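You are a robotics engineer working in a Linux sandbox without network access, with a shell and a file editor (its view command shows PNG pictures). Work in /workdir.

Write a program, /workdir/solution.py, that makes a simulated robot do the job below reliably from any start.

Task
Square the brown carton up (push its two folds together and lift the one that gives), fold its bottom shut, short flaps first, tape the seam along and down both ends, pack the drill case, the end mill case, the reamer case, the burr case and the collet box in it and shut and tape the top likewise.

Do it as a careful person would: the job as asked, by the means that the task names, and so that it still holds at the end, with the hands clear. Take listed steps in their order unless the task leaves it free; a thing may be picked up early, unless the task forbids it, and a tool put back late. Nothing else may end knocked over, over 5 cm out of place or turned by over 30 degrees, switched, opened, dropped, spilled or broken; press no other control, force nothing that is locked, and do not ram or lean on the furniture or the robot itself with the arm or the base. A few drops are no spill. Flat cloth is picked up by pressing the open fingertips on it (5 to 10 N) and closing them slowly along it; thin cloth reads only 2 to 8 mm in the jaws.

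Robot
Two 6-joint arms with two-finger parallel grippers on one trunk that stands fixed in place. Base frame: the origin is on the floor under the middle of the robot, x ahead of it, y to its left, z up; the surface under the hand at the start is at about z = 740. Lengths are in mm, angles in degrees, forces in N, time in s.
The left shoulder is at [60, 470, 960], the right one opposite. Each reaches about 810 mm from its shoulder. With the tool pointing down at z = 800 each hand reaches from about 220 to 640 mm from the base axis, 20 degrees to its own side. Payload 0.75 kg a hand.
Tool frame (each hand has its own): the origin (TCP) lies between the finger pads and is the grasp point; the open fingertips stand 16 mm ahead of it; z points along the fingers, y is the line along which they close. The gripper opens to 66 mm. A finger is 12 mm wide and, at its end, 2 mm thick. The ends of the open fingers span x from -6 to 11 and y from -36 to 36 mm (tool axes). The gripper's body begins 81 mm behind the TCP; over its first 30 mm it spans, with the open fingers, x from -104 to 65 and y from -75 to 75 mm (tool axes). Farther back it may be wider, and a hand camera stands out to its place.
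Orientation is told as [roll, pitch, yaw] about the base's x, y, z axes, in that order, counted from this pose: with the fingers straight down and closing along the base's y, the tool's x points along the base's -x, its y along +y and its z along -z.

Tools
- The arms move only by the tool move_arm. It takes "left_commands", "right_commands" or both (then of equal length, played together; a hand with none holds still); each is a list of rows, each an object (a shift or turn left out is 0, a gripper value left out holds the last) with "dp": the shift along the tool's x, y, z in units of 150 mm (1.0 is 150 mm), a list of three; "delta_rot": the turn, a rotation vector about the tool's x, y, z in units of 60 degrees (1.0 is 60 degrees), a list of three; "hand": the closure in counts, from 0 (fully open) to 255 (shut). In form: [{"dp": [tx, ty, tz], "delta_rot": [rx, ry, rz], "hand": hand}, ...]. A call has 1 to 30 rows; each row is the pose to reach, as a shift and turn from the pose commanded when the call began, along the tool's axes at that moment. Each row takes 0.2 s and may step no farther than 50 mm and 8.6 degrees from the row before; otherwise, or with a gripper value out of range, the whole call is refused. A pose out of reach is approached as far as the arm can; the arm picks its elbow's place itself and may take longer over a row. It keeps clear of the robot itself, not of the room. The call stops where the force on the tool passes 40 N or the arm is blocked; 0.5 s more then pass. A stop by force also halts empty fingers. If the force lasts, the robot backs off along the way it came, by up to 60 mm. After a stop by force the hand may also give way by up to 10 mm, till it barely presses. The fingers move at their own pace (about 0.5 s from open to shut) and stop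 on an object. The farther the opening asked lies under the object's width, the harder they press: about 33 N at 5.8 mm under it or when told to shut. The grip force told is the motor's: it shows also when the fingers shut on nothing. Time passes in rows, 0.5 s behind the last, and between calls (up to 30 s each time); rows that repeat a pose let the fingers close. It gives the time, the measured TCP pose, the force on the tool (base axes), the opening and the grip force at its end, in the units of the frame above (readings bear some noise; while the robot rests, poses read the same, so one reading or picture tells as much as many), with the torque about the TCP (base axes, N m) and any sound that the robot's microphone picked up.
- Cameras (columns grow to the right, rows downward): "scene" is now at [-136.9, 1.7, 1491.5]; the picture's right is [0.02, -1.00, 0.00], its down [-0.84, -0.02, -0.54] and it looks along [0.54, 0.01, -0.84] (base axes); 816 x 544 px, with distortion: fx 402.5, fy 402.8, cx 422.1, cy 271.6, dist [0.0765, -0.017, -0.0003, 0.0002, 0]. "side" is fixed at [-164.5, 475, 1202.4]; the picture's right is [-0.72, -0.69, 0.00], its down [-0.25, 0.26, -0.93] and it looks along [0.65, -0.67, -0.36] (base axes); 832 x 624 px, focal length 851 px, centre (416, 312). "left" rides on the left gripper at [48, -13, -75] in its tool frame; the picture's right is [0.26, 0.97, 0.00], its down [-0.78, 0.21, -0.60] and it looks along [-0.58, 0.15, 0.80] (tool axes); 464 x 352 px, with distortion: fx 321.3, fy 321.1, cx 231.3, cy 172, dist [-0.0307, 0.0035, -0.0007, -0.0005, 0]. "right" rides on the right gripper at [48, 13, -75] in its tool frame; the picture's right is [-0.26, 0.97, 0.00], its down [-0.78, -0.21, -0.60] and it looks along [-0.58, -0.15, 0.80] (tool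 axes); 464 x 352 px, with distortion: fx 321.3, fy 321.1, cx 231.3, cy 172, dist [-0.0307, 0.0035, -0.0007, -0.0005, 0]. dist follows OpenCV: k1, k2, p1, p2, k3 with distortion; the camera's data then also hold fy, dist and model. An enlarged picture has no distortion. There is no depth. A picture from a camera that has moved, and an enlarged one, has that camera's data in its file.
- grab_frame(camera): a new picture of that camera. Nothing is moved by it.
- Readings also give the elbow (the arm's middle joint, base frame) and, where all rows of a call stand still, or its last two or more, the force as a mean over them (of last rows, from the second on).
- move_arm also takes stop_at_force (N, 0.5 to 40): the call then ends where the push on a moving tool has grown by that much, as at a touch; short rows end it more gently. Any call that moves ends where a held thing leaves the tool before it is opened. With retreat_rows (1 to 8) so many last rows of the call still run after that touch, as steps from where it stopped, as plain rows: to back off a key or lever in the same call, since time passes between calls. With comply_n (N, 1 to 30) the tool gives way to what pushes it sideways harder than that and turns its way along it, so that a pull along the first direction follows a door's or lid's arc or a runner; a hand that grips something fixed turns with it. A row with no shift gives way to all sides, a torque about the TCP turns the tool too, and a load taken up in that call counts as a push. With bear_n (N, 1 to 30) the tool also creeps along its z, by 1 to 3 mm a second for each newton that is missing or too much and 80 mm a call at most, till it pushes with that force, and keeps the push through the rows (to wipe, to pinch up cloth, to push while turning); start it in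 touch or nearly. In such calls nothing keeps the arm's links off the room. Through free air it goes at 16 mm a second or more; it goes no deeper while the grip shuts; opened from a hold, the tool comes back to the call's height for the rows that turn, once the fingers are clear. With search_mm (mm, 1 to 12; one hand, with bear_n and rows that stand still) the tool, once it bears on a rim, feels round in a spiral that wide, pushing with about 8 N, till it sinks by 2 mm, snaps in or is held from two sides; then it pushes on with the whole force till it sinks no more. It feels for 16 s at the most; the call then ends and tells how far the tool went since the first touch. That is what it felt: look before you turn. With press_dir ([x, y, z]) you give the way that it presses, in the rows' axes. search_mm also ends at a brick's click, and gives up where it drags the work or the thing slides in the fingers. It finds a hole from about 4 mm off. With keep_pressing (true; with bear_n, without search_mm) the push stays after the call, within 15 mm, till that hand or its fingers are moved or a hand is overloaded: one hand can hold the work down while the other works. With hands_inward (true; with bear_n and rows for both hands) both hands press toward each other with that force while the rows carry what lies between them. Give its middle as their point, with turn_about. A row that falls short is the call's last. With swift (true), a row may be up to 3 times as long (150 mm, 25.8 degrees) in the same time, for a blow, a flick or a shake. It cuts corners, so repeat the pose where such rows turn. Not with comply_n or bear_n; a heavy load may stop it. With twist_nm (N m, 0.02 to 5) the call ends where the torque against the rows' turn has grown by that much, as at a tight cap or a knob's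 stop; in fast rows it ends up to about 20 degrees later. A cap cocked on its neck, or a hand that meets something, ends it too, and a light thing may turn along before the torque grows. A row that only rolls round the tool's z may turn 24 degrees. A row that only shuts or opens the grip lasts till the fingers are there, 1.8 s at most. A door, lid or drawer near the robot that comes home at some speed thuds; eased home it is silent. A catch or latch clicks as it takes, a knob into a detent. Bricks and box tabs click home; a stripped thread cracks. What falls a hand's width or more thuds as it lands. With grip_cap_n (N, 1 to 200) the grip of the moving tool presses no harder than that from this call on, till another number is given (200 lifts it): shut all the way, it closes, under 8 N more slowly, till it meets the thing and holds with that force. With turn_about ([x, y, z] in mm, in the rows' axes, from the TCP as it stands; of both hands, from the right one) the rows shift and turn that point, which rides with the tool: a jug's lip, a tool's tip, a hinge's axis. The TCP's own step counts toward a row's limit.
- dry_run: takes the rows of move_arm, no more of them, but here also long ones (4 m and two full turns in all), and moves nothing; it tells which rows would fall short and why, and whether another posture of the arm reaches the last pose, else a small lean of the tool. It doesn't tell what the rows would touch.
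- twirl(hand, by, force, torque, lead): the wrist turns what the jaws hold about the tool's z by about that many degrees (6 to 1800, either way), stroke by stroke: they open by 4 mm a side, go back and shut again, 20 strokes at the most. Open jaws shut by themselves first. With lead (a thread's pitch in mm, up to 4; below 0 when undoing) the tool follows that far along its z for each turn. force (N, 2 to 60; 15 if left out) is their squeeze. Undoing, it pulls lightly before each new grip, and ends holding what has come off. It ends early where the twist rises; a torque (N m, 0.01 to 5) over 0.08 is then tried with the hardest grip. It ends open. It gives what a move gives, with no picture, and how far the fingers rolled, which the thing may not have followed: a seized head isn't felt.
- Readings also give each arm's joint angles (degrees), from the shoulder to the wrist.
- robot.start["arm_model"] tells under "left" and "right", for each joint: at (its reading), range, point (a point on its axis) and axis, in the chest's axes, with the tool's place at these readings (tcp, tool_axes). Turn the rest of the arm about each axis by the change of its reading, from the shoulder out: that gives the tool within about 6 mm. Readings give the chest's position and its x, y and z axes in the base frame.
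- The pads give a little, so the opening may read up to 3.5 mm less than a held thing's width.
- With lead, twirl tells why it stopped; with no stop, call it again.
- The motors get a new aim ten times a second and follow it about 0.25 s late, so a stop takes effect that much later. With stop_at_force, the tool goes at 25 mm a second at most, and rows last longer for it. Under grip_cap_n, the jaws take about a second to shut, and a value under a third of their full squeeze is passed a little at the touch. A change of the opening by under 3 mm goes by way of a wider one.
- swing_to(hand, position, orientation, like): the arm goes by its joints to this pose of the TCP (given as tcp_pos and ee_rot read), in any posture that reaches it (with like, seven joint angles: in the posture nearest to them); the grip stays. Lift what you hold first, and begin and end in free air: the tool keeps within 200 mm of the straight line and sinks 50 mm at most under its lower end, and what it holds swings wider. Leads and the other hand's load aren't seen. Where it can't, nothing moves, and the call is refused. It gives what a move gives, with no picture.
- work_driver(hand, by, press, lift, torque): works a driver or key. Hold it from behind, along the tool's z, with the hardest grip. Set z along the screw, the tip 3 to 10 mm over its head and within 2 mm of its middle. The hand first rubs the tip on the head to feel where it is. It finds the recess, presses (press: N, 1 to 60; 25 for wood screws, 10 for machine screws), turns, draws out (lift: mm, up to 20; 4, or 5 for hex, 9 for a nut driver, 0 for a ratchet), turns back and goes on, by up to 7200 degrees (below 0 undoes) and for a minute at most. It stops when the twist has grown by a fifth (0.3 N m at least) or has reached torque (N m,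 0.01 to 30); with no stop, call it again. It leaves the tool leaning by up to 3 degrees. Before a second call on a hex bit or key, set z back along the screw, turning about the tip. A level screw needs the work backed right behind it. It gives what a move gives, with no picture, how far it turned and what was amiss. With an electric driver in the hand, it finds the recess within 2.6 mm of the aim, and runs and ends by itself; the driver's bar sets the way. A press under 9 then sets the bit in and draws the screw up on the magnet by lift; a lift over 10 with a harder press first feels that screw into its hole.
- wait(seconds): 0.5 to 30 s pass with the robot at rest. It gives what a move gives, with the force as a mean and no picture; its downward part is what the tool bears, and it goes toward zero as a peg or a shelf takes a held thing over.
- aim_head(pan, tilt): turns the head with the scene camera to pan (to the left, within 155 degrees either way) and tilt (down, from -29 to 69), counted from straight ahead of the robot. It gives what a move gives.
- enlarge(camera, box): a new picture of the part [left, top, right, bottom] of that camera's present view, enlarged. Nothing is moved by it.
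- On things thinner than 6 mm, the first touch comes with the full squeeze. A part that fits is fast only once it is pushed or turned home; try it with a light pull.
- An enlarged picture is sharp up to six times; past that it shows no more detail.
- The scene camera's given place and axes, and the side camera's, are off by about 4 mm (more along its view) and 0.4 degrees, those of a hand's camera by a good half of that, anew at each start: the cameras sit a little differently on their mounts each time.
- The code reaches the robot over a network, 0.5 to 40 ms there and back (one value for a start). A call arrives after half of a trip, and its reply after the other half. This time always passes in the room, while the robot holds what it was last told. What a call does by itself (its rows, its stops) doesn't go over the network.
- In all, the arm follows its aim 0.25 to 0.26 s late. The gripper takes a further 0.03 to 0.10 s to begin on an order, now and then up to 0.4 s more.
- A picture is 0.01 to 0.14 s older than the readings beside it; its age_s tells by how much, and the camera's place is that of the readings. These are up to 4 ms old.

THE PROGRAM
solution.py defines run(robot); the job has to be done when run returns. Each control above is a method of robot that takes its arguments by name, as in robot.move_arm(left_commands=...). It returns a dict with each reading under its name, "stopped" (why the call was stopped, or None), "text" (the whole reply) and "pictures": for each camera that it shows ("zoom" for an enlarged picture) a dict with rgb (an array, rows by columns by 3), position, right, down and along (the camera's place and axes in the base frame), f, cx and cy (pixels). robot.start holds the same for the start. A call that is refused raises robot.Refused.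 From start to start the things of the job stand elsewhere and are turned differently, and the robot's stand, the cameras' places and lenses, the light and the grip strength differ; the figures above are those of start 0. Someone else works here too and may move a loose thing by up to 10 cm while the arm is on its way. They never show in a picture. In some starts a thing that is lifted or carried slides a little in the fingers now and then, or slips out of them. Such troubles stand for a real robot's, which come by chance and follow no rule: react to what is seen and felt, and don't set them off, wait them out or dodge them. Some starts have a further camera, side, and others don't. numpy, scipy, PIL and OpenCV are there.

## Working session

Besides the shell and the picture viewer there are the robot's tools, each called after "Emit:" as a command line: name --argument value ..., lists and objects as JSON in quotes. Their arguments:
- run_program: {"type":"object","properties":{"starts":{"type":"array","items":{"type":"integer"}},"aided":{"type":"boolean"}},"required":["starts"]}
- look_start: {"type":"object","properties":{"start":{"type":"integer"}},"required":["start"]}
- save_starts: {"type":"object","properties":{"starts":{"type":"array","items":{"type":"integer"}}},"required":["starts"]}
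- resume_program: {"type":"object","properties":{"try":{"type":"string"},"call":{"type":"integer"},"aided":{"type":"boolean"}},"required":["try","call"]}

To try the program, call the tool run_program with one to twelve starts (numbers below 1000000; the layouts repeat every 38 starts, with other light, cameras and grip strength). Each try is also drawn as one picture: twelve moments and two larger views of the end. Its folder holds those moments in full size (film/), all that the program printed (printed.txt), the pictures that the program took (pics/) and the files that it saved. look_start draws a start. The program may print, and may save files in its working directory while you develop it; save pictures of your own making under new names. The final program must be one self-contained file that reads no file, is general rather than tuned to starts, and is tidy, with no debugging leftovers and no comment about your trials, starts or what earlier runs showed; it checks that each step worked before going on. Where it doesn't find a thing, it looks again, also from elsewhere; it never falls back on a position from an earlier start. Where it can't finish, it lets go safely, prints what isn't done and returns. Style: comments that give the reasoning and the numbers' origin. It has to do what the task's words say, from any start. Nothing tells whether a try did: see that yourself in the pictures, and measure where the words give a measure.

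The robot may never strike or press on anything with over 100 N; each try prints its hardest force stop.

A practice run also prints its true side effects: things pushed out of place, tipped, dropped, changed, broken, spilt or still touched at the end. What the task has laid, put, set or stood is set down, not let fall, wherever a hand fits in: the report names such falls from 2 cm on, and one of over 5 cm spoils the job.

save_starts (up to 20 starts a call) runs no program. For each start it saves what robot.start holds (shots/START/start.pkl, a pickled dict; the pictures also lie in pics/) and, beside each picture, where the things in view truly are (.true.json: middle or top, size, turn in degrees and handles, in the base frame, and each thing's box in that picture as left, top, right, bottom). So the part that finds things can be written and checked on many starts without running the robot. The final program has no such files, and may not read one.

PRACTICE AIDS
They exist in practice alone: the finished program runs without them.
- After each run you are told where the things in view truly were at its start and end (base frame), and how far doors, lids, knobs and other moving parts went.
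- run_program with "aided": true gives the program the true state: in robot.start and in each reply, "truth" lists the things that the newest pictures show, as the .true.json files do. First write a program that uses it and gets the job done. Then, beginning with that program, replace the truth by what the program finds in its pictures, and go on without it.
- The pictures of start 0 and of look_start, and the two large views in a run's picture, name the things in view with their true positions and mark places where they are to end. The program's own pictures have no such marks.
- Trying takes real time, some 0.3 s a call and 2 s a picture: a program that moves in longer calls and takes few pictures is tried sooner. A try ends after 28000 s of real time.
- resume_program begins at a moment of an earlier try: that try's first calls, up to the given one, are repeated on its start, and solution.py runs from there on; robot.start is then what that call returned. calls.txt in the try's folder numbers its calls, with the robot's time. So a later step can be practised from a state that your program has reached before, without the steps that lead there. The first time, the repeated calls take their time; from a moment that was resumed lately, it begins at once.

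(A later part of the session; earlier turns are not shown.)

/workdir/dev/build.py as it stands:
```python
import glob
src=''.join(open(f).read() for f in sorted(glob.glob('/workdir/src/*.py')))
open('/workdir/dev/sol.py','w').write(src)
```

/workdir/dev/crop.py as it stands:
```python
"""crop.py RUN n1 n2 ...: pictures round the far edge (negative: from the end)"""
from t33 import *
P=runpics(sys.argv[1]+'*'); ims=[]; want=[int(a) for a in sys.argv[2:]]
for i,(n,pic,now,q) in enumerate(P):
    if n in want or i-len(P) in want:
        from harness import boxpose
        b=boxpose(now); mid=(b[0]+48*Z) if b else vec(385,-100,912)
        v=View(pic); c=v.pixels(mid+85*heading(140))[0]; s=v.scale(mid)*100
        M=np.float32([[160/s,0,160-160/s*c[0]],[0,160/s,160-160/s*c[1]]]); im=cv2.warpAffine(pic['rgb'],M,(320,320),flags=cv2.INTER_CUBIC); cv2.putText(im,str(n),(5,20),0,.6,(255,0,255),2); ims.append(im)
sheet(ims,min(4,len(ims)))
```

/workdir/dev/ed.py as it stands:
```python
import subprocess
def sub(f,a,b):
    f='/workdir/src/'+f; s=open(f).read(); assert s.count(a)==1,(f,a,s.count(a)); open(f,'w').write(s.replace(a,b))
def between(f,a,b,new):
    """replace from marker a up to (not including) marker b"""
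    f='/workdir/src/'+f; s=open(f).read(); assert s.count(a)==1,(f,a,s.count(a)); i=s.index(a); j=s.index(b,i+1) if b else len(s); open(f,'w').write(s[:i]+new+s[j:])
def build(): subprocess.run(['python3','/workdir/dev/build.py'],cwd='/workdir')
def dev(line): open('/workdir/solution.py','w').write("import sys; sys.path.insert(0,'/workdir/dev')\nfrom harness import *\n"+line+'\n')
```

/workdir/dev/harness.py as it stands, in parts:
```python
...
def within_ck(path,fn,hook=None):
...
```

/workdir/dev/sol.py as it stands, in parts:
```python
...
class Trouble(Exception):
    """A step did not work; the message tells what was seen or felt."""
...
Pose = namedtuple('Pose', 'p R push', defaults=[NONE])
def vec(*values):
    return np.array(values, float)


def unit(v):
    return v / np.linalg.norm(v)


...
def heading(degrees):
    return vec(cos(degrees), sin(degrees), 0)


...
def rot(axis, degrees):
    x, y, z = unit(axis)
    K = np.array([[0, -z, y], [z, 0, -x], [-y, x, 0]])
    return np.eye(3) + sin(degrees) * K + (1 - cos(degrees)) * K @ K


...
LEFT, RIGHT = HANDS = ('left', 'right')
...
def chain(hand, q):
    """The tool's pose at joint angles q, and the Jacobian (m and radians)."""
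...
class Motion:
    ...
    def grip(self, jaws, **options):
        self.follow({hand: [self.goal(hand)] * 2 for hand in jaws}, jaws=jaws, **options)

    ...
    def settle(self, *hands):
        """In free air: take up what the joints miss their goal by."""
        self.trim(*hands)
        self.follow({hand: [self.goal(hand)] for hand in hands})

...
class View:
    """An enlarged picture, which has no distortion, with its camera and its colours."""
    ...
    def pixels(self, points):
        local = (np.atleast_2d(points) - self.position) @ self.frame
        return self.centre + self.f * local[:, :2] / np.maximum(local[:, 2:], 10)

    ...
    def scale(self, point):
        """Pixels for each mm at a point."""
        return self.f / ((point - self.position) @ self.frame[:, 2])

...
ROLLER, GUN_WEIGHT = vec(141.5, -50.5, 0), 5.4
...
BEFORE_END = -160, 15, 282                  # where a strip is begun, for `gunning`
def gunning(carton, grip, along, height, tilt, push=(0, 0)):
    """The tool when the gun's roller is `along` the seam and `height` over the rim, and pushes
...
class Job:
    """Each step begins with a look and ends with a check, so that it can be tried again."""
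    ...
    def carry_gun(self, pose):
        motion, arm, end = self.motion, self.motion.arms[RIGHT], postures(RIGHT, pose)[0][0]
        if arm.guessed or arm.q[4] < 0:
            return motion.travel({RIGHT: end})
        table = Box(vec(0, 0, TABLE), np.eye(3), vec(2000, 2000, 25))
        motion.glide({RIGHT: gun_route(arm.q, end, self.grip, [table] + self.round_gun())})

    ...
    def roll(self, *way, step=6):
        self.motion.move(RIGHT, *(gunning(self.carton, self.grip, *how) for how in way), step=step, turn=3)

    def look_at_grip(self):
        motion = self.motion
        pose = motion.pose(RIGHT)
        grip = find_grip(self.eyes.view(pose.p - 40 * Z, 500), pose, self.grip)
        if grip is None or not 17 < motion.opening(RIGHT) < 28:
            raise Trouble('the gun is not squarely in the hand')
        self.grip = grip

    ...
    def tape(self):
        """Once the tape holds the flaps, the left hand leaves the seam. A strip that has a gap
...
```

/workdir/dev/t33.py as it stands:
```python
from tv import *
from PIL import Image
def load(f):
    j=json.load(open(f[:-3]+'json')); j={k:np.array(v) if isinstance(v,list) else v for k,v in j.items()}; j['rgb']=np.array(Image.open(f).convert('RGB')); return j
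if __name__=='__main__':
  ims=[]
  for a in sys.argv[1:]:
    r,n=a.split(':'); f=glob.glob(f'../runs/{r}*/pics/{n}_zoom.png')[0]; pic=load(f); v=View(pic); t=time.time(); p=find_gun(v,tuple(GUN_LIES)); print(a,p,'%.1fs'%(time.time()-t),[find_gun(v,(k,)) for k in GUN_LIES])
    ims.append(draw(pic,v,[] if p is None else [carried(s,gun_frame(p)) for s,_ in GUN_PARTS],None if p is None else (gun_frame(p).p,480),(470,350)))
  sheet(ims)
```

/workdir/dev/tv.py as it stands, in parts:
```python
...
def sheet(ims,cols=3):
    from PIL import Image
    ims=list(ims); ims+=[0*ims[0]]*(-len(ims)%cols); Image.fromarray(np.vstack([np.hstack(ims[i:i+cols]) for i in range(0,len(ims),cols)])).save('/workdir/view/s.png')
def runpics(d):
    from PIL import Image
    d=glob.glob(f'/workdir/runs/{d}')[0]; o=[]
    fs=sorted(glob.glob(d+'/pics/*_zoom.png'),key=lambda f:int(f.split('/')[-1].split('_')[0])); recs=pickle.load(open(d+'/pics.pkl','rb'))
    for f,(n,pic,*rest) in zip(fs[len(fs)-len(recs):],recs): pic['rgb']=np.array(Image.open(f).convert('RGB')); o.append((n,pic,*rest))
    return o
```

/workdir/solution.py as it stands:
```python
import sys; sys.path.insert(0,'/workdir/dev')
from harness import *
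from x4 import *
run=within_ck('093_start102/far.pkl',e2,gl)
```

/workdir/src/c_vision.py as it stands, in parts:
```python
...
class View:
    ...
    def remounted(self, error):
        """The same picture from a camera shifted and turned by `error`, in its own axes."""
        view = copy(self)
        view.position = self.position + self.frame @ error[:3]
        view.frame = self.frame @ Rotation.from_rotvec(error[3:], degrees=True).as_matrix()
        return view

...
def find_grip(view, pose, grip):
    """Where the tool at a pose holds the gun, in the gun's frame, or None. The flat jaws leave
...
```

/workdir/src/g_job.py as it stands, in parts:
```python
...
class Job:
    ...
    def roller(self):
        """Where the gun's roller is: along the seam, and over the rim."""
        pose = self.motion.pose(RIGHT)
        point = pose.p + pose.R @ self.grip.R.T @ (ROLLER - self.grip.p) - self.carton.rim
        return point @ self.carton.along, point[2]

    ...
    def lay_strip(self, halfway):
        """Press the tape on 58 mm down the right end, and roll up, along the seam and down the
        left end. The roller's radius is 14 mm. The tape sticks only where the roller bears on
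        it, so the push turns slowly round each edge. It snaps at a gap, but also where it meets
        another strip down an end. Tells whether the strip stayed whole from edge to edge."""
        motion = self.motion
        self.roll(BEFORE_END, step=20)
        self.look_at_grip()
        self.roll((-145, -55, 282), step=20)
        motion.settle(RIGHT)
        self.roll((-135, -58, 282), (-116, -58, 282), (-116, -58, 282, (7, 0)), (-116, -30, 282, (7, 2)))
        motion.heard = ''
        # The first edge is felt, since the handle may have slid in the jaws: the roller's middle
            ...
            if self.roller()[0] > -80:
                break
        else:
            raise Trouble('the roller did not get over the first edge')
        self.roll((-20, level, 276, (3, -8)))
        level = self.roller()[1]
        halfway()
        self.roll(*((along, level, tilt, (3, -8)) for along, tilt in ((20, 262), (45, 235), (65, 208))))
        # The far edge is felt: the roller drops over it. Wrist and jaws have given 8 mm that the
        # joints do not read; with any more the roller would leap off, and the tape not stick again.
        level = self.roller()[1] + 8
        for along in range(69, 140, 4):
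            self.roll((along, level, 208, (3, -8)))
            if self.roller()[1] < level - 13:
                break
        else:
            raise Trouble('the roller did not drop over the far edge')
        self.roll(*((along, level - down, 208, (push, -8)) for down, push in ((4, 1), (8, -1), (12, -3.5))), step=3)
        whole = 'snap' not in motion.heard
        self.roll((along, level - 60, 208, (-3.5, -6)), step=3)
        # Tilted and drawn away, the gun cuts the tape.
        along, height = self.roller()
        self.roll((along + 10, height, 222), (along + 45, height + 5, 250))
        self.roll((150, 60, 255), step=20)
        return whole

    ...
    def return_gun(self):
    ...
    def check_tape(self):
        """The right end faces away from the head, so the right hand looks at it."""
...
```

Emit:
resume_program --try "093_start102" --call 233 --aided true

```text
start 102: the program ran to its end; ended at 540 s after 44 calls; force stops 0; side effects: pk carton back bottom is still touched; pk gun is still touched; picture: runs/094_start102/film.png
truly, at the start (base frame, mm): brown carton middle [468.0, -145.0, 742.0], turned -90.0 degrees; drill case middle [639.0, 294.0, 751.0], turned -131.0 degrees; brown carton inside top [426.0, -145.0, 818.0], turned -90.0 degrees; end mill case middle [322.0, 185.0, 752.0], turned 55.0 degrees; reamer case middle [502.0, 189.0, 753.0], turned 175.0 degrees; burr case middle [587.0, 71.0, 750.0], turned 131.0 degrees; collet box middle [451.0, 97.0, 764.0], turned -91.0 degrees; brown carton left bottom flap middle [386.0, -119.0, 748.0], turned to 0.0 degrees (shut 90.0, open 0.0); brown carton front bottom flap middle [382.0, -145.0, 742.0], turned to 0.0 degrees (shut 90.0, open 0.0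); brown carton left wall middle [468.0, -120.0, 748.0], turned to 2.0 degrees (shut 90.0, open 0.0); brown carton back bottom flap middle [381.0, -294.0, 751.0], turned to 0.0 degrees (shut 90.0, open 0.0); brown carton right bottom flap middle [384.0, -320.0, 744.0], turned to -0.0 degrees (shut 90.0, open 0.0); brown carton back wall middle [467.0, -295.0, 751.0], turned to 178.0 degrees (shut 90.0, open 0.0); brown carton left top flap middle [551.0, -120.0, 748.0], turned to 0.0 degrees (shut 90.0, open 0.0); brown carton right wall middle [467.0, -320.0, 744.0], turned to 2.0 degrees (shut 90.0, open 0.0); brown carton front top flap middle [554.0, -146.0, 742.0], turned to 0.0 degrees (shut 90.0, open 0.0)
truly, at the end (base frame, mm): brown carton middle [361.0, -175.0, 864.0], turned -31.0 degrees; drill case middle [639.0, 294.0, 751.0], turned -131.0 degrees; brown carton inside top [401.0, -109.0, 906.0], turned -31.0 degrees; end mill case middle [322.0, 185.0, 752.0], turned 55.0 degrees; reamer case middle [502.0, 189.0, 753.0], turned 175.0 degrees; burr case middle [482.0, 298.0, 750.0], turned -92.0 degrees; collet box middle [561.0, 340.0, 764.0], turned 89.0 degrees; brown carton back bottom flap middle [415.0, -73.0, 912.0], turned to 90.4 degrees (shut 90.0, open 0.0); brown carton back wall middle [435.0, -40.0, 864.0], turned to 87.6 degrees (shut 90.0, open 0.0); blue tape gun middle [547.0, -243.0, 1084.0], turned -166.0 degrees; brown carton left bottom flap middle [345.0, -73.0, 906.0], turned to 93.0 degrees (shut 90.0, open 0.0); brown carton right bottom flap middle [452.0, -142.0, 906.0], turned to 93.4 degrees (shut 90.0, open 0.0); brown carton front bottom flap middle [376.0, -149.0, 936.0], turned to 51.2 degrees (shut 90.0, open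 0.0); brown carton left wall middle [311.0, -54.0, 864.0], turned to 92.4 degrees (shut 90.0, open 0.0); brown carton right wall middle [485.0, -160.0, 864.0], turned to 92.4 degrees (shut 90.0, open 0.0); brown carton back top flap middle [435.0, -41.0, 778.0], turned to 1.2 degrees (shut 90.0, open 0.0)
truly, parts that move: brown carton left bottom flap turns from 90 (shut) to 0 (open) degrees: 0 at the start, 0 to 94.7 on the way, 93 at the end; brown carton front bottom flap turns from 90 (shut) to 0 (open) degrees: 0 at the start, 0 to 90.6 on the way, 51.2 at the end; brown carton left wall turns from 90 (shut) to 0 (open) degrees: 2 at the start, 2 to 92.5 on the way, 92.4 at the end; brown carton back bottom flap turns from 90 (shut) to 0 (open) degrees: 0 at the start, 0 to 90.5 on the way, 90.4 at the end; brown carton right bottom flap turns from 90 (shut) to 0 (open) degrees: -0 at the start, -0 to 93.5 on the way, 93.4 at the end; brown carton back wall turns from 90 (shut) to 0 (open) degrees: 178 at the start, 87.5 to 178 on the way, 87.6 at the end; brown carton left top flap turns from 90 (shut) to 0 (open) degrees: 0 at the start, 0 to 0 on the way, 0 at the end; brown carton right wall turns from 90 (shut) to 0 (open) degrees: 2 at the start, 2 to 92.5 on the way, 92.4 at the end
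```

```bash
cd /workdir/dev; cut -c1-170 ../runs/094_start102/log.txt | sed -E 's/ +/ /g' | head -24; python3 crop.py 094 235 251 -9 -2; sed -n '225,236p' ../runs/094_start102/calls.txt | cut -c1-100
```

```text
[235] [ 69. 5.2 208. 3. -8. ] read [76.8 0.1] true [66.4 26.1 13.4] [203.5 4.1] F [ 2. -1. 5.] w 22.3 [-2.6] 
[237] [ 73. 5.2 208. 3. -8. ] read [78.6 -1.7] true [66.4 26. 12.9] [202.8 4.2] F [-6. 6. 0.] w 22.5 [-2.6] 
[239] [ 77. 5.2 208. 3. -8. ] read [84.3 -1.6] true [71.9 27.9 13.7] [202.9 4.5] F [-7. 7. 0.] w 22.7 [-2.6] 
[241] [ 81. 5.2 208. 3. -8. ] read [87.6 -1.9] true [76.1 26. 13.5] [202.9 4.1] F [-7. 7. 0.] w 22.7 [-2.6] 
[243] [ 85. 5.2 208. 3. -8. ] read [90.6 -2.3] true [78.6 25.8 13.9] [202.8 4.2] F [-6. 7. -0.] w 22.7 [-2.6] 
[245] [ 89. 5.2 208. 3. -8. ] read [95.4 -2.1] true [83.6 24.6 13.7] [202.8 3.7] F [-8. 6. 0.] w 22.7 [-2.6] 
[247] [ 93. 5.2 208. 3. -8. ] read [100.6 -2. ] true [88.1 24.8 13.5] [202.9 4.1] F [-7. 6. -1.] w 22.7 [-2.6] 
[249] [ 97. 5.2 208. 3. -8. ] read [106.4 -2.5] true [93.9 25.3 13.5] [202.9 4.1] F [-8. 6. 0.] w 22.7 [-2.6] 
[251] [101. 5.2 208. 3. -8. ] read [109.5 -2.6] true [97.8 23.9 13.7] [202.8 3.7] F [-8. 7. 0.] w 22.7 [-2.6] 
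[253] [105. 5.2 208. 3. -8. ] read [121.8 -16.7] true [121.2 26.1 -17.2] [211.1 3.9] F [-7. 8. -5.] w 21.8 [-2.6] 
[255] [113. 5.2 208. ] read [110.6 8.2] true [109.1 20. 9.2] [208. 3.9] F [-8. 8. -5.] w 21.8 [-2.6] 
[257] [105. 5.2 208. -3.2 0. ] read [95. 10.] true [93.9 22.9 9.9] [206. 5.4] F [10. -8. -3.] w 21.8 [-3.9] 
[259] [105. 5.2 208. -6.5 0. ] read [88.1 10.6] true [87.5 23.3 9.9] [206. 6.2] F [ 14. -10. -3.] w 21.8 [-7.3] 
[261] [ 88.1 -8.8 208. -6.5 -2.5] read [86.3 7.4] true [83.7 23.9 10.2] [204.2 4.6] F [17. -8. 4.] w 21.8 [-9.2] 
[263] [ 88.1 -18.8 208. -6.5 -2.5] read [86.7 4.3] true [82.4 25.9 9.6] [202.9 5.2] F [13. -3. 9.] w 21.9 [-10.] 
[265] [ 88.1 -28.8 208. -6.5 -2.5] read [86. -2.7] true [77.7 26.3 9.8] [199.8 5.4] F [12. -2. 8.] w 22.5 [-11.7] 
[267] [ 88.1 -38.8 208. -6.5 -2.5] read [83.8 -9.9] true [73.3 29.3 10. ] [196.8 5.9] F [11. -1. 9.] w 22.8 [-13.8] 
[269] [ 88.1 -46.8 208. -6.5 -2.5] read [ 84.7 -13.6] true [72.5 28. 9.8] [195. 5.6] F [13. -2. 10.] w 23.6 [-13.8] 
[271] [129.7 -8.6 250. ] read [121.8 -17.5] true [122.2 44.7 -9.5] [249.5 12.3] F [ 4. -6. -3.] w 21.8 [-13.9] 
[273] [150. 60. 255.] read [142.2 58.1] true [142.4 44.3 66. ] [255.6 12.1] F [ -3. 9. -10.] w 21.8 [-13.9] 
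[275] [-130. 40. 280.] read [-132.8 37.8] true [-139.3 51. 44.1] [280.8 12.2] F [ 6. 9. -11.] w 21.8 [-13.8] 
== [277] END t=540 cpu=4 heard heard: rip, ripheard: rip, ripheard: rip, ripheard: rip, rip
 [361.0, -175.0, 864.0] -31.0 90 bbf=90.4 btf=1.2 bw=87.6 fbf=51.2 lbf=93 lw=92.4 rbf=93.4 rw=92.4
 true [ 398. -107.2 863.8] yaw -31.3 up [-0. -0. -1.] th 92.4 | seen [386.7 -99.2 144.1 -0.5 912. 90. 90. 90. 90. ]
225 483.4 s enlarge
226 486.5 s move_arm
227 486.6 s enlarge
228 488.6 s move_arm
229 491.7 s move_arm
230 494.9 s move_arm
231 501.5 s move_arm
232 506.8 s move_arm
233 506.9 s enlarge
234 507.8 s move_arm
235 507.9 s enlarge
236 508.7 s move_arm
```

View /workdir/view/s.png

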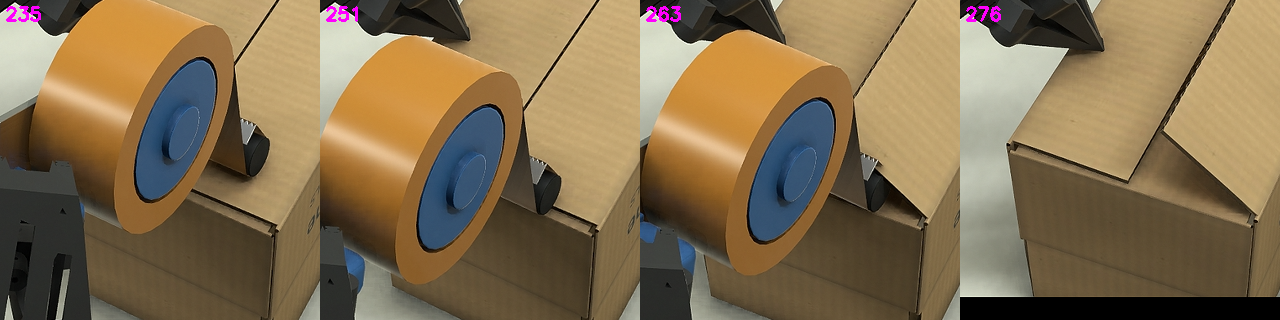

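```bash
cd /workdir/dev; cat >> x4.py <<'EOF'
import sol
ERR=[0,0,0]
g0=sol.gunning
def gun2(carton,grip,along,height,tilt,push=(0,0)):
    P=g0(carton,grip,along,height,tilt,push); c=carton.rim+along*carton.along+height*Z; T=rot(carton.along,ERR[0])@rot(Z,ERR[2])
    return Pose(c+T@(P.p-c)+ERR[1]*carton.across,T@P.R,P.push)
sol.gunning=gun2
def e3(self,tests):
    self.carry_gun(gunning(self.carton,self.grip,*BEFORE_END)); self.roll(BEFORE_END,step=20); self.look_at_grip(); self.roll((-150,45,280),step=20); self.motion.settle(RIGHT)
    for e,F in tests:
        ERR[:]=e; print('--',e,F); r=Job.roll.__closure__[0].cell_contents if Job.roll.__closure__ else Job.roll
        self.motion.heard=''
        self.roll((-90,30,278),(-90,14,278),(-90,14,278,(0,-F)),(-30,14,278,(3,-F))); self.roll((-30,40,278),(-60,110,278),(-90,50,278),step=20)
EOF
python3 - <<'EOF'
from ed import *
dev("from x4 import *\nrun=within_ck('092_start102/tape.pkl',lambda j:e3(j,[((8,0,0),8),((-8,0,0),8),((5,0,0),8),((-5,0,0),8),((3,0,0),8),((-3,0,0),8),((0,26,0),8),((0,0,8),8),((0,0,0),2),((0,0,0),3.5),((0,0,0),5)]),gl)")
EOF
```

```text
(no output)
```

Emit:
resume_program --try "092_start102" --call 199 --aided true

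```text
start 102: the program ran to its end; ended at 475 s after 12 calls; force stops 0; side effects: pk carton back bottom is still touched; pk carton front bottom is still touched; pk gun is still touched; picture: runs/095_start102/film.png
truly, at the start (base frame, mm): brown carton middle [468.0, -145.0, 742.0], turned -90.0 degrees; drill case middle [639.0, 294.0, 751.0], turned -131.0 degrees; brown carton inside top [426.0, -145.0, 818.0], turned -90.0 degrees; end mill case middle [322.0, 185.0, 752.0], turned 55.0 degrees; reamer case middle [502.0, 189.0, 753.0], turned 175.0 degrees; burr case middle [587.0, 71.0, 750.0], turned 131.0 degrees; collet box middle [451.0, 97.0, 764.0], turned -91.0 degrees; brown carton left bottom flap middle [386.0, -119.0, 748.0], turned to 0.0 degrees (shut 90.0, open 0.0); brown carton front bottom flap middle [382.0, -145.0, 742.0], turned to 0.0 degrees (shut 90.0, open 0.0); brown carton left wall middle [468.0, -120.0, 748.0], turned to 2.0 degrees (shut 90.0, open 0.0); brown carton back bottom flap middle [381.0, -294.0, 751.0], turned to 0.0 degrees (shut 90.0, open 0.0); brown carton right bottom flap middle [384.0, -320.0, 744.0], turned to -0.0 degrees (shut 90.0, open 0.0); brown carton back wall middle [467.0, -295.0, 751.0], turned to 178.0 degrees (shut 90.0, open 0.0); brown carton left top flap middle [551.0, -120.0, 748.0], turned to 0.0 degrees (shut 90.0, open 0.0); brown carton right wall middle [467.0, -320.0, 744.0], turned to 2.0 degrees (shut 90.0, open 0.0); brown carton front top flap middle [554.0, -146.0, 742.0], turned to 0.0 degrees (shut 90.0, open 0.0)
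truly, at the end (base frame, mm): brown carton middle [342.0, -166.0, 864.0], turned -36.0 degrees; drill case middle [639.0, 294.0, 751.0], turned -131.0 degrees; brown carton inside top [386.0, -103.0, 906.0], turned -36.0 degrees; end mill case middle [322.0, 185.0, 752.0], turned 55.0 degrees; reamer case middle [502.0, 189.0, 753.0], turned 175.0 degrees; burr case middle [482.0, 298.0, 750.0], turned -92.0 degrees; collet box middle [561.0, 340.0, 764.0], turned 89.0 degrees; brown carton left bottom flap middle [335.0, -67.0, 905.0], turned to 94.3 degrees (shut 90.0, open 0.0); brown carton back bottom flap middle [410.0, -73.0, 912.0], turned to 90.6 degrees (shut 90.0, open 0.0); brown carton front bottom flap middle [364.0, -135.0, 912.0], turned to 90.6 degrees (shut 90.0, open 0.0); blue tape gun middle [470.0, -143.0, 1050.0], turned -173.0 degrees; brown carton left wall middle [304.0, -44.0, 864.0], turned to 89.1 degrees (shut 90.0, open 0.0); brown carton right bottom flap middle [439.0, -140.0, 904.0], turned to 95.9 degrees (shut 90.0, open 0.0); brown carton back wall middle [432.0, -42.0, 864.0], turned to 90.9 degrees (shut 90.0, open 0.0); brown carton right wall middle [470.0, -163.0, 864.0], turned to 89.1 degrees (shut 90.0, open 0.0); brown carton left top flap middle [304.0, -44.0, 781.0], turned to 0.0 degrees (shut 90.0, open 0.0)
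truly, parts that move: brown carton left bottom flap turns from 90 (shut) to 0 (open) degrees: 0 at the start, 0 to 94.3 on the way, 94.3 at the end; brown carton front bottom flap turns from 90 (shut) to 0 (open) degrees: 0 at the start, 0 to 90.6 on the way, 90.6 at the end; brown carton left wall turns from 90 (shut) to 0 (open) degrees: 2 at the start, 2 to 89.1 on the way, 89.1 at the end; brown carton back bottom flap turns from 90 (shut) to 0 (open) degrees: 0 at the start, 0 to 90.6 on the way, 90.6 at the end; brown carton right bottom flap turns from 90 (shut) to 0 (open) degrees: -0 at the start, -0 to 95.9 on the way, 95.9 at the end; brown carton back wall turns from 90 (shut) to 0 (open) degrees: 178 at the start, 90.9 to 178 on the way, 90.9 at the end; brown carton left top flap turns from 90 (shut) to 0 (open) degrees: 0 at the start, 0 to 0 on the way, 0 at the end; brown carton right wall turns from 90 (shut) to 0 (open) degrees: 2 at the start, 2 to 89.1 on the way, 89.1 at the end
```

```bash
cd /workdir/dev; cut -c1-170 ../runs/095_start102/log.txt | sed -E 's/ +/ /g' | grep -v "^ *\(File\|~\|\^\)" | head -24
```

```text
[203] [-160. 15. 282.] read [-162. 24.4] true [-168.6 -7.4 15.1] [281.8 -3.6] F [ 7. 9. -9.] w 21.7 [-2.9] 
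 [204] grip [-56.3 -17.5 -2.7] 55
[206] [-150. 45. 280.] read [-155.6 52.5] true [-162.6 3.4 50.2] [279.8 0. ] F [ 1. 2. -5.] w 21.7 [-2.9] 
-- (8, 0, 0) 8
[210] [-30. 14. 278. 3. -8.] read [-16. 9.4] true [-11. 14.3 15.3] [283.8 12.2] F [-5. -9. 9.] w 22.2 [-2.9] rip, rip, rip
Traceback (most recent call last):
sol.Trouble: the right hand cannot reach [ 489. -137. 1176.]
== [211] END t=475 cpu=4 heard 
 [342.0, -166.0, 864.0] -36.0 90 bbf=90.6 bw=90.9 fbf=90.6 lbf=94.3 ltf=0 lw=89.1 rbf=95.9 rw=89.1
 true [ 387. -103.7 863.9] yaw -35.5 up [-0. 0. -1.] th 89.1 | seen [386.7 -99.2 144.1 -0.5 912. 90. 90. 90. 90. ]
```

```bash
cd /workdir/dev; python3 - <<'EOF'
from ed import *
s=open('x4.py').read()
s=s.replace("self.roll((-30,40,278),(-60,110,278),(-90,50,278),step=20)","self.roll((-30,40,278),(-130,45,278),(-90,40,278),step=20)")
open('x4.py','w').write(s)
dev("from x4 import *\nrun=within_ck('092_start102/tape.pkl',lambda j:e3(j,[((0,26,0),8),((-6,18,0),8),((6,18,0),8),((0,15,0),8),((-6,5,0),8),((6,5,0),8),((0,-15,0),8),((0,0,0),1),((0,0,0),2.5),((0,0,0),4)]),gl)")
EOF
```

```text
(no output)
```

Emit:
resume_program --try "092_start102" --call 199 --aided true

```text
start 102: the program ran to its end; ended at 555 s after 50 calls; force stops 0; side effects: pk carton back bottom is still touched; pk carton front bottom is still touched; pk gun is still touched; picture: runs/096_start102/film.png
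truly, at the start (base frame, mm): brown carton middle [468.0, -145.0, 742.0], turned -90.0 degrees; drill case middle [639.0, 294.0, 751.0], turned -131.0 degrees; brown carton inside top [426.0, -145.0, 818.0], turned -90.0 degrees; end mill case middle [322.0, 185.0, 752.0], turned 55.0 degrees; reamer case middle [502.0, 189.0, 753.0], turned 175.0 degrees; burr case middle [587.0, 71.0, 750.0], turned 131.0 degrees; collet box middle [451.0, 97.0, 764.0], turned -91.0 degrees; brown carton left bottom flap middle [386.0, -119.0, 748.0], turned to 0.0 degrees (shut 90.0, open 0.0); brown carton front bottom flap middle [382.0, -145.0, 742.0], turned to 0.0 degrees (shut 90.0, open 0.0); brown carton left wall middle [468.0, -120.0, 748.0], turned to 2.0 degrees (shut 90.0, open 0.0); brown carton back bottom flap middle [381.0, -294.0, 751.0], turned to 0.0 degrees (shut 90.0, open 0.0); brown carton right bottom flap middle [384.0, -320.0, 744.0], turned to -0.0 degrees (shut 90.0, open 0.0); brown carton back wall middle [467.0, -295.0, 751.0], turned to 178.0 degrees (shut 90.0, open 0.0); brown carton left top flap middle [551.0, -120.0, 748.0], turned to 0.0 degrees (shut 90.0, open 0.0); brown carton right wall middle [467.0, -320.0, 744.0], turned to 2.0 degrees (shut 90.0, open 0.0); brown carton front top flap middle [554.0, -146.0, 742.0], turned to 0.0 degrees (shut 90.0, open 0.0)
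truly, at the end (base frame, mm): brown carton middle [342.0, -165.0, 864.0], turned -36.0 degrees; drill case middle [639.0, 294.0, 751.0], turned -131.0 degrees; brown carton inside top [386.0, -103.0, 906.0], turned -36.0 degrees; end mill case middle [322.0, 185.0, 752.0], turned 55.0 degrees; reamer case middle [502.0, 189.0, 753.0], turned 175.0 degrees; burr case middle [482.0, 298.0, 750.0], turned -92.0 degrees; collet box middle [561.0, 340.0, 764.0], turned 89.0 degrees; brown carton left bottom flap middle [335.0, -67.0, 905.0], turned to 94.9 degrees (shut 90.0, open 0.0); brown carton back bottom flap middle [410.0, -72.0, 912.0], turned to 90.5 degrees (shut 90.0, open 0.0); brown carton front bottom flap middle [364.0, -134.0, 912.0], turned to 90.6 degrees (shut 90.0, open 0.0); blue tape gun middle [519.0, -198.0, 1072.0], turned 154.0 degrees; brown carton left wall middle [304.0, -44.0, 864.0], turned to 89.1 degrees (shut 90.0, open 0.0); brown carton right bottom flap middle [439.0, -140.0, 906.0], turned to 93.6 degrees (shut 90.0, open 0.0); brown carton back wall middle [433.0, -41.0, 864.0], turned to 90.9 degrees (shut 90.0, open 0.0); brown carton right wall middle [470.0, -162.0, 864.0], turned to 89.1 degrees (shut 90.0, open 0.0); brown carton left top flap middle [304.0, -44.0, 781.0], turned to 0.0 degrees (shut 90.0, open 0.0)
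truly, parts that move: brown carton left bottom flap turns from 90 (shut) to 0 (open) degrees: 0 at the start, 0 to 95 on the way, 94.9 at the end; brown carton front bottom flap turns from 90 (shut) to 0 (open) degrees: 0 at the start, 0 to 90.6 on the way, 90.6 at the end; brown carton left wall turns from 90 (shut) to 0 (open) degrees: 2 at the start, 2 to 89.1 on the way, 89.1 at the end; brown carton back bottom flap turns from 90 (shut) to 0 (open) degrees: 0 at the start, 0 to 90.5 on the way, 90.5 at the end; brown carton right bottom flap turns from 90 (shut) to 0 (open) degrees: -0 at the start, -0 to 93.6 on the way, 93.6 at the end; brown carton back wall turns from 90 (shut) to 0 (open) degrees: 178 at the start, 90.9 to 178 on the way, 90.9 at the end; brown carton left top flap turns from 90 (shut) to 0 (open) degrees: 0 at the start, 0 to 0 on the way, 0 at the end; brown carton right wall turns from 90 (shut) to 0 (open) degrees: 2 at the start, 2 to 89.1 on the way, 89.1 at the end
```

```bash
cd /workdir/dev; cut -c1-170 ../runs/096_start102/log.txt | sed -E 's/ +/ /g' | grep -v "NOTE" | awk '/^\[.*-90\. 40/{print "   then",$NF;next}{print}' | head -40; python3 - <<'EOF'
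from t33 import *
P=runpics('096*'); ims=[]
for n,pic,now,q in P[3:-1]:
    v=View(pic); mid=vec(387,-103,912)-60*heading(144); c=v.pixels(mid)[0]; s=v.scale(mid)*85
    M=np.float32([[120/s,0,120-120/s*c[0]],[0,120/s,120-120/s*c[1]]]); im=cv2.warpAffine(pic['rgb'],M,(240,240),flags=cv2.INTER_CUBIC); cv2.putText(im,str(n),(5,20),0,.6,(255,0,255),2); ims.append(im)
sheet(ims[1::2],5)
EOF
```

```text
[203] [-160. 15. 282.] read [-163. 24.4] true [-168.4 -1.9 15.2] [281.9 -2.8] F [ 6. 8. -10.] w 21.7 [-2.9] 
 [204] grip [-56.2 -17.5 -4.6] 53
[206] [-150. 45. 280.] read [-154.4 53.3] true [-162.9 3.4 49.6] [279.3 -0.3] F [ 6. 9. -11.] w 21.7 [-2.9] 
-- (0, 26, 0) 8
[210] [-30. 14. 278. 3. -8.] read [-17.1 11.5] true [-16.9 33.5 13.5] [282.3 1.7] F [-4. -6. 9.] w 21.9 [-2.7] 
   then [-2.8]
-- (-6, 18, 0) 8
[214] [-30. 14. 278. 3. -8.] read [-15.4 12.4] true [-14.9 26.1 13.9] [283. -4.3] F [-5. -7. 8.] w 21.9 [-3.] 
   then [-3.]
-- (6, 18, 0) 8
[218] [-30. 14. 278. 3. -8.] read [-17.5 10.8] true [-13.3 24.7 14.9] [283.3 7.6] F [-4. -7. 10.] w 22.2 [-2.9] 
   then [-2.9]
-- (0, 15, 0) 8
[222] [-30. 14. 278. 3. -8.] read [-17.4 11.6] true [-15.2 23.5 13.7] [283.1 1.6] F [-4. -6. 8.] w 22.1 [-2.9] 
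   then [-2.9]
-- (-6, 5, 0) 8
[226] [-30. 14. 278. 3. -8.] read [-15.6 10.7] true [-12.3 12.3 14.2] [283.9 -4.5] F [-5. -5. 8.] w 22.4 [-2.9] rip, rip, rip
   then snap
-- (6, 5, 0) 8
[230] [-30. 14. 278. 3. -8.] read [-17.4 10.1] true [-12.7 13.9 14.7] [283.8 7.9] F [-4. -8. 9.] w 22.4 [-2.7] rip, rip, rip
   then snap
-- (0, -15, 0) 8
[234] [-30. 14. 278. 3. -8.] read [-18.2 10.9] true [-17. -8.6 13. ] [282.6 1.3] F [-4. -6. 8.] w 22.3 [-2.7] rip, rip, rip
   then snap
-- (0, 0, 0) 1
[238] [-30. 14. 278. 3. -1.] read [-13.9 11. ] true [-13. 3.5 13. ] [282.6 1.4] F [-4. -8. 2.] w 22.2 [-2.7] rip
   then [-2.7]
-- (0, 0, 0) 2.5
[242] [-30. 14. 278. 3. -2.5] read [-14. 11.4] true [-12.5 5.1 13.7] [283.1 1.7] F [-4. -7. 2.] w 22.2 [-2.7] rip, rip, rip
   then snap
-- (0, 0, 0) 4
[246] [-30. 14. 278. 3. -4.] read [-15.4 11.5] true [-14.7 5.4 13. ] [282.6 1.3] F [-4. -8. 5.] w 22.2 [-2.7] rip, rip, rip
   then snap
== [249] END t=555 cpu=8 heard heard: rip, rip, ripheard: snap
 [342.0, -165.0, 864.0] -36.0 90 bbf=90.5 bw=90.9 fbf=90.6 lbf=94.9 ltf=0 lw=89.1 rbf=93.6 rw=89.1
 true [ 387.2 -103.1 863.9] yaw -35.5 up [-0. 0. -1.] th 89.1 | seen [386.7 -99.2 144.1 -0.5 912. 90. 90. 90. 90. ]
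```

View /workdir/view/s.png

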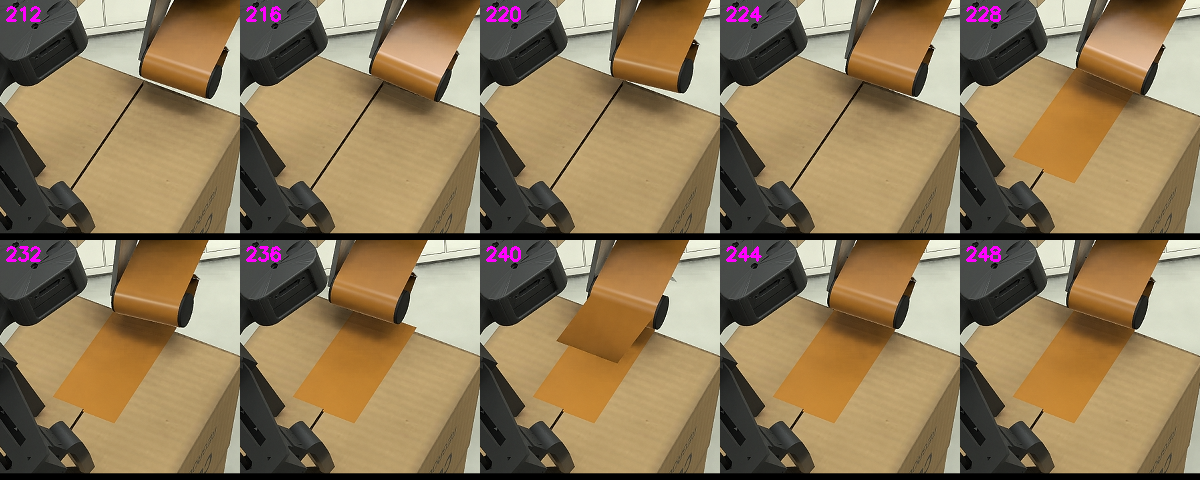

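```bash
cd /workdir/dev; sed -n '/^def find_grip/,/^# /p' ../src/c_vision.py | head -32; cat > t38.py <<'EOF'
from t33 import *
from harness import boxpose
for run,ck,ns in (('093*','093_start102/far.pkl',(206,209,225,227,233,241,251,259,269)),('094*','093_start102/far.pkl',(235,241,251,255))):
    job=pickle.load(open('../runs/'+ck,'rb'))[1]; c=job.carton; F=lambda v:vec(v@c.along,v@c.across,v[2])
    for n,pic,now,q in runpics(run):
        if n not in ns: continue
        v=View(pic,job.eyes.white).remounted(job.eyes.mounting); P=chain(RIGHT,q[RIGHT]+job.motion.arms[RIGHT].zero)[0]
        g=now['blue tape gun']; G=P.R@job.grip.R.T; C=vec(*g['centre']); a=unit(G@vec(-93,-17.5,0)); d=unit(vec(*g['handles'][0])-C); T=C+Rotation.from_rotvec(np.cross(a,d)).as_matrix()@G@ROLLER
        rol=lambda gr:F(P.p+P.R@gr.R.T@(ROLLER-gr.p)-c.rim)
        t=time.time(); gr=find_grip(v,P,job.grip)
        print(n,'read',rol(job.grip),'fit',gr and rol(gr),gr and gr.p,'true',F(T-c.rim),'%.1fs'%(time.time()-t))
EOF
python3 t38.py
```

```text
def find_grip(view, pose, grip):
    """Where the tool at a pose holds the gun, in the gun's frame, or None. The flat jaws leave
    the handle free to slide and lean between them. The hanging gun is seen at a grazing angle,
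    where sheen halves its colours."""
    evidence = [view.evidence(*colours, fade=0.5) for _, colours in GUN_PARTS]

    def slid(by):
        return Pose(grip.p + vec(by[0], 0, by[1]), rot(Y, by[2]) @ grip.R)

    def totals(held):
        return np.array([view.total(part, pose.p + (solid - held.p) @ held.R @ pose.R.T)
                         for part, (solid, _) in zip(evidence, GUN_PARTS)])

    def score(by):
        return totals(slid(by))[:, 0].sum()

    guess = max((vec(x, 0, lean) for x in range(-20, 21, 10) for lean in range(-20, 21, 4)), key=score)
    held = slid(maximise(score, guess, vec(6, 4, 3)))
    return held if np.divide(*totals(held)[1]) > 0.3 else None


# The carton's walls, between their creases, and its flaps.
206 read [-151.4   -1.2  -46.2] fit [-152.4    2.7  -41.4] [-53.5 -17.5   3.5] true [-158.2    2.3  -48.6] 0.7s
209 read [-95.8  -1.8 -33.4] fit [-98.3   2.8 -24.5] [-49.2 -17.5   0.8] true [-117.2    3.7  -41.6] 0.7s
225 read [-66.    2.1  15.8] fit [-66.7   0.9  19.5] [-54.7 -17.5   2.4] true [-70.4   5.6  13.8] 0.6s
227 read [-6.4  2.5 15.1] fit [-7.1  0.9 20.8] [-52.7 -17.5   1.2] true [-10.8   4.8  13.7] 0.6s
233 read [75.   3.1  1.2] fit [75.5 -5.9  1.1] [-58.4 -17.5   3.6] true [60.9  4.6 13.4] 0.7s
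241 read [87.4  2.5  0.4] fit [86.4 -8.3 -0.5] [-60.2 -17.5   4. ] true [73.5  4.4 12.5] 0.9s
251 read [112.1   2.1   0.1] fit [100.1 -12.8  -7. ] [-73.  -17.5   9.9] true [99.4  3.6 12.3] 0.7s
259 read [109.2   6.1 -17.8] fit [109.4  11.8 -17.7] [-58.2 -17.5   7.3] true [113.6   7.1 -29.4] 0.8s
269 read [105.    5.2 -33.6] fit [107.6  11.8 -32.3] [-55.4 -17.5   7.5] true [113.6   4.5 -50.3] 0.9s
235 read [76.8  2.5  0.1] fit [77.9 14.8  1.3] [-56.9 -17.5  -3. ] true [66.4 26.1 13.4] 0.8s
241 read [87.6  3.6 -1.9] fit [89.2 13.9 -0.5] [-56.4 -17.5  -3.6] true [76.1 26.  13.5] 0.7s
251 read [109.5   2.1  -2.6] fit [100.5  11.7  -7. ] [-68.4 -17.5   4.8] true [97.8 23.9 13.7] 0.7s
255 read [110.6  -0.7   8.2] fit [110.9  14.6   8.3] [-58.4 -17.5  -0.2] true [109.1  20.    9.2] 0.8s
```

```bash
cd /workdir/dev; python3 - <<'EOF'
from ed import *
between('g_job.py',"        # The far edge is felt: the roller drops over it.","        # Tilted and drawn away",'''        # The far edge is felt too: the roller leaps off it, by the play in wrist and jaws. The tape
        # bridges about 35 mm, so the roller is brought back up before it bears on the end.
        level = self.roller()[1]
        for along in range(69, 140, 4):
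            self.roll((along, level + 3, 208, (3, -8)))
            if self.roller()[1] < level - 8:
                break
        else:
            raise Trouble('the roller did not drop over the far edge')
        self.roll((along + 8, level - 13, 208), (along, level - 13, 208, (-7, 0)), step=3)
        along = self.roller()[0]
        self.roll((along, level - 22, 208, (-7, -2)), step=3)
        whole = 'snap' not in motion.heard
        self.roll((along, level - 50, 208, (-7, -2)), step=3)
''')
sub('g_job.py','''The tape sticks only where the roller bears on
        it, so the push turns slowly round each edge. It snaps at a gap, but also where it meets
        another strip down an end. Tells whether the strip stayed whole from edge to edge."""''','''The tape sticks where the roller bears on it with
        2 N, and the joints' friction takes up to 3 N more. It snaps at a gap, but also where it
        meets another strip down an end. Tells whether it stayed whole from edge to edge."""''')
build()
dev("from x4 import *\nrun=within_ck('092_start102/tape.pkl',lambda j:(j.tape(),j.return_gun(),j.check_tape()),gl)")
EOF
```

```text
(no output)
```

Emit:
resume_program --try "092_start102" --call 199 --aided true

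```text
start 102: the program ran to its end; ended at 566 s after 76 calls; force stops 0; side effects: none; picture: runs/097_start102/film.png
truly, at the start (base frame, mm): brown carton middle [468.0, -145.0, 742.0], turned -90.0 degrees; drill case middle [639.0, 294.0, 751.0], turned -131.0 degrees; brown carton inside top [426.0, -145.0, 818.0], turned -90.0 degrees; end mill case middle [322.0, 185.0, 752.0], turned 55.0 degrees; reamer case middle [502.0, 189.0, 753.0], turned 175.0 degrees; burr case middle [587.0, 71.0, 750.0], turned 131.0 degrees; collet box middle [451.0, 97.0, 764.0], turned -91.0 degrees; brown carton left bottom flap middle [386.0, -119.0, 748.0], turned to 0.0 degrees (shut 90.0, open 0.0); brown carton front bottom flap middle [382.0, -145.0, 742.0], turned to 0.0 degrees (shut 90.0, open 0.0); brown carton left wall middle [468.0, -120.0, 748.0], turned to 2.0 degrees (shut 90.0, open 0.0); brown carton back bottom flap middle [381.0, -294.0, 751.0], turned to 0.0 degrees (shut 90.0, open 0.0); brown carton right bottom flap middle [384.0, -320.0, 744.0], turned to -0.0 degrees (shut 90.0, open 0.0); brown carton back wall middle [467.0, -295.0, 751.0], turned to 178.0 degrees (shut 90.0, open 0.0); brown carton left top flap middle [551.0, -120.0, 748.0], turned to 0.0 degrees (shut 90.0, open 0.0); brown carton right wall middle [467.0, -320.0, 744.0], turned to 2.0 degrees (shut 90.0, open 0.0); brown carton front top flap middle [554.0, -146.0, 742.0], turned to 0.0 degrees (shut 90.0, open 0.0)
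truly, at the end (base frame, mm): brown carton middle [346.0, -161.0, 864.0], turned -34.0 degrees; drill case middle [639.0, 294.0, 751.0], turned -131.0 degrees; brown carton inside top [389.0, -98.0, 906.0], turned -34.0 degrees; end mill case middle [322.0, 185.0, 752.0], turned 55.0 degrees; reamer case middle [502.0, 189.0, 753.0], turned 175.0 degrees; burr case middle [482.0, 298.0, 750.0], turned -92.0 degrees; collet box middle [561.0, 340.0, 764.0], turned 89.0 degrees; brown carton back bottom flap middle [413.0, -67.0, 912.0], turned to 90.5 degrees (shut 90.0, open 0.0); brown carton back wall middle [434.0, -35.0, 864.0], turned to 90.8 degrees (shut 90.0, open 0.0); brown carton left bottom flap middle [337.0, -63.0, 906.0], turned to 92.8 degrees (shut 90.0, open 0.0); brown carton left wall middle [306.0, -41.0, 864.0], turned to 89.2 degrees (shut 90.0, open 0.0)
truly, parts that move: brown carton left bottom flap turns from 90 (shut) to 0 (open) degrees: 0 at the start, 0 to 94.3 on the way, 92.8 at the end; brown carton front bottom flap turns from 90 (shut) to 0 (open) degrees: 0 at the start, 0 to 90.5 on the way, 90.4 at the end; brown carton left wall turns from 90 (shut) to 0 (open) degrees: 2 at the start, 2 to 89.2 on the way, 89.2 at the end; brown carton back bottom flap turns from 90 (shut) to 0 (open) degrees: 0 at the start, 0 to 90.5 on the way, 90.5 at the end; brown carton right bottom flap turns from 90 (shut) to 0 (open) degrees: -0 at the start, -0 to 94 on the way, 94 at the end; brown carton back wall turns from 90 (shut) to 0 (open) degrees: 178 at the start, 90.8 to 178 on the way, 90.8 at the end; brown carton left top flap turns from 90 (shut) to 0 (open) degrees: 0 at the start, 0 to 0 on the way, 0 at the end; brown carton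 right wall turns from 90 (shut) to 0 (open) degrees: 2 at the start, 2 to 89.2 on the way, 89.2 at the end
```

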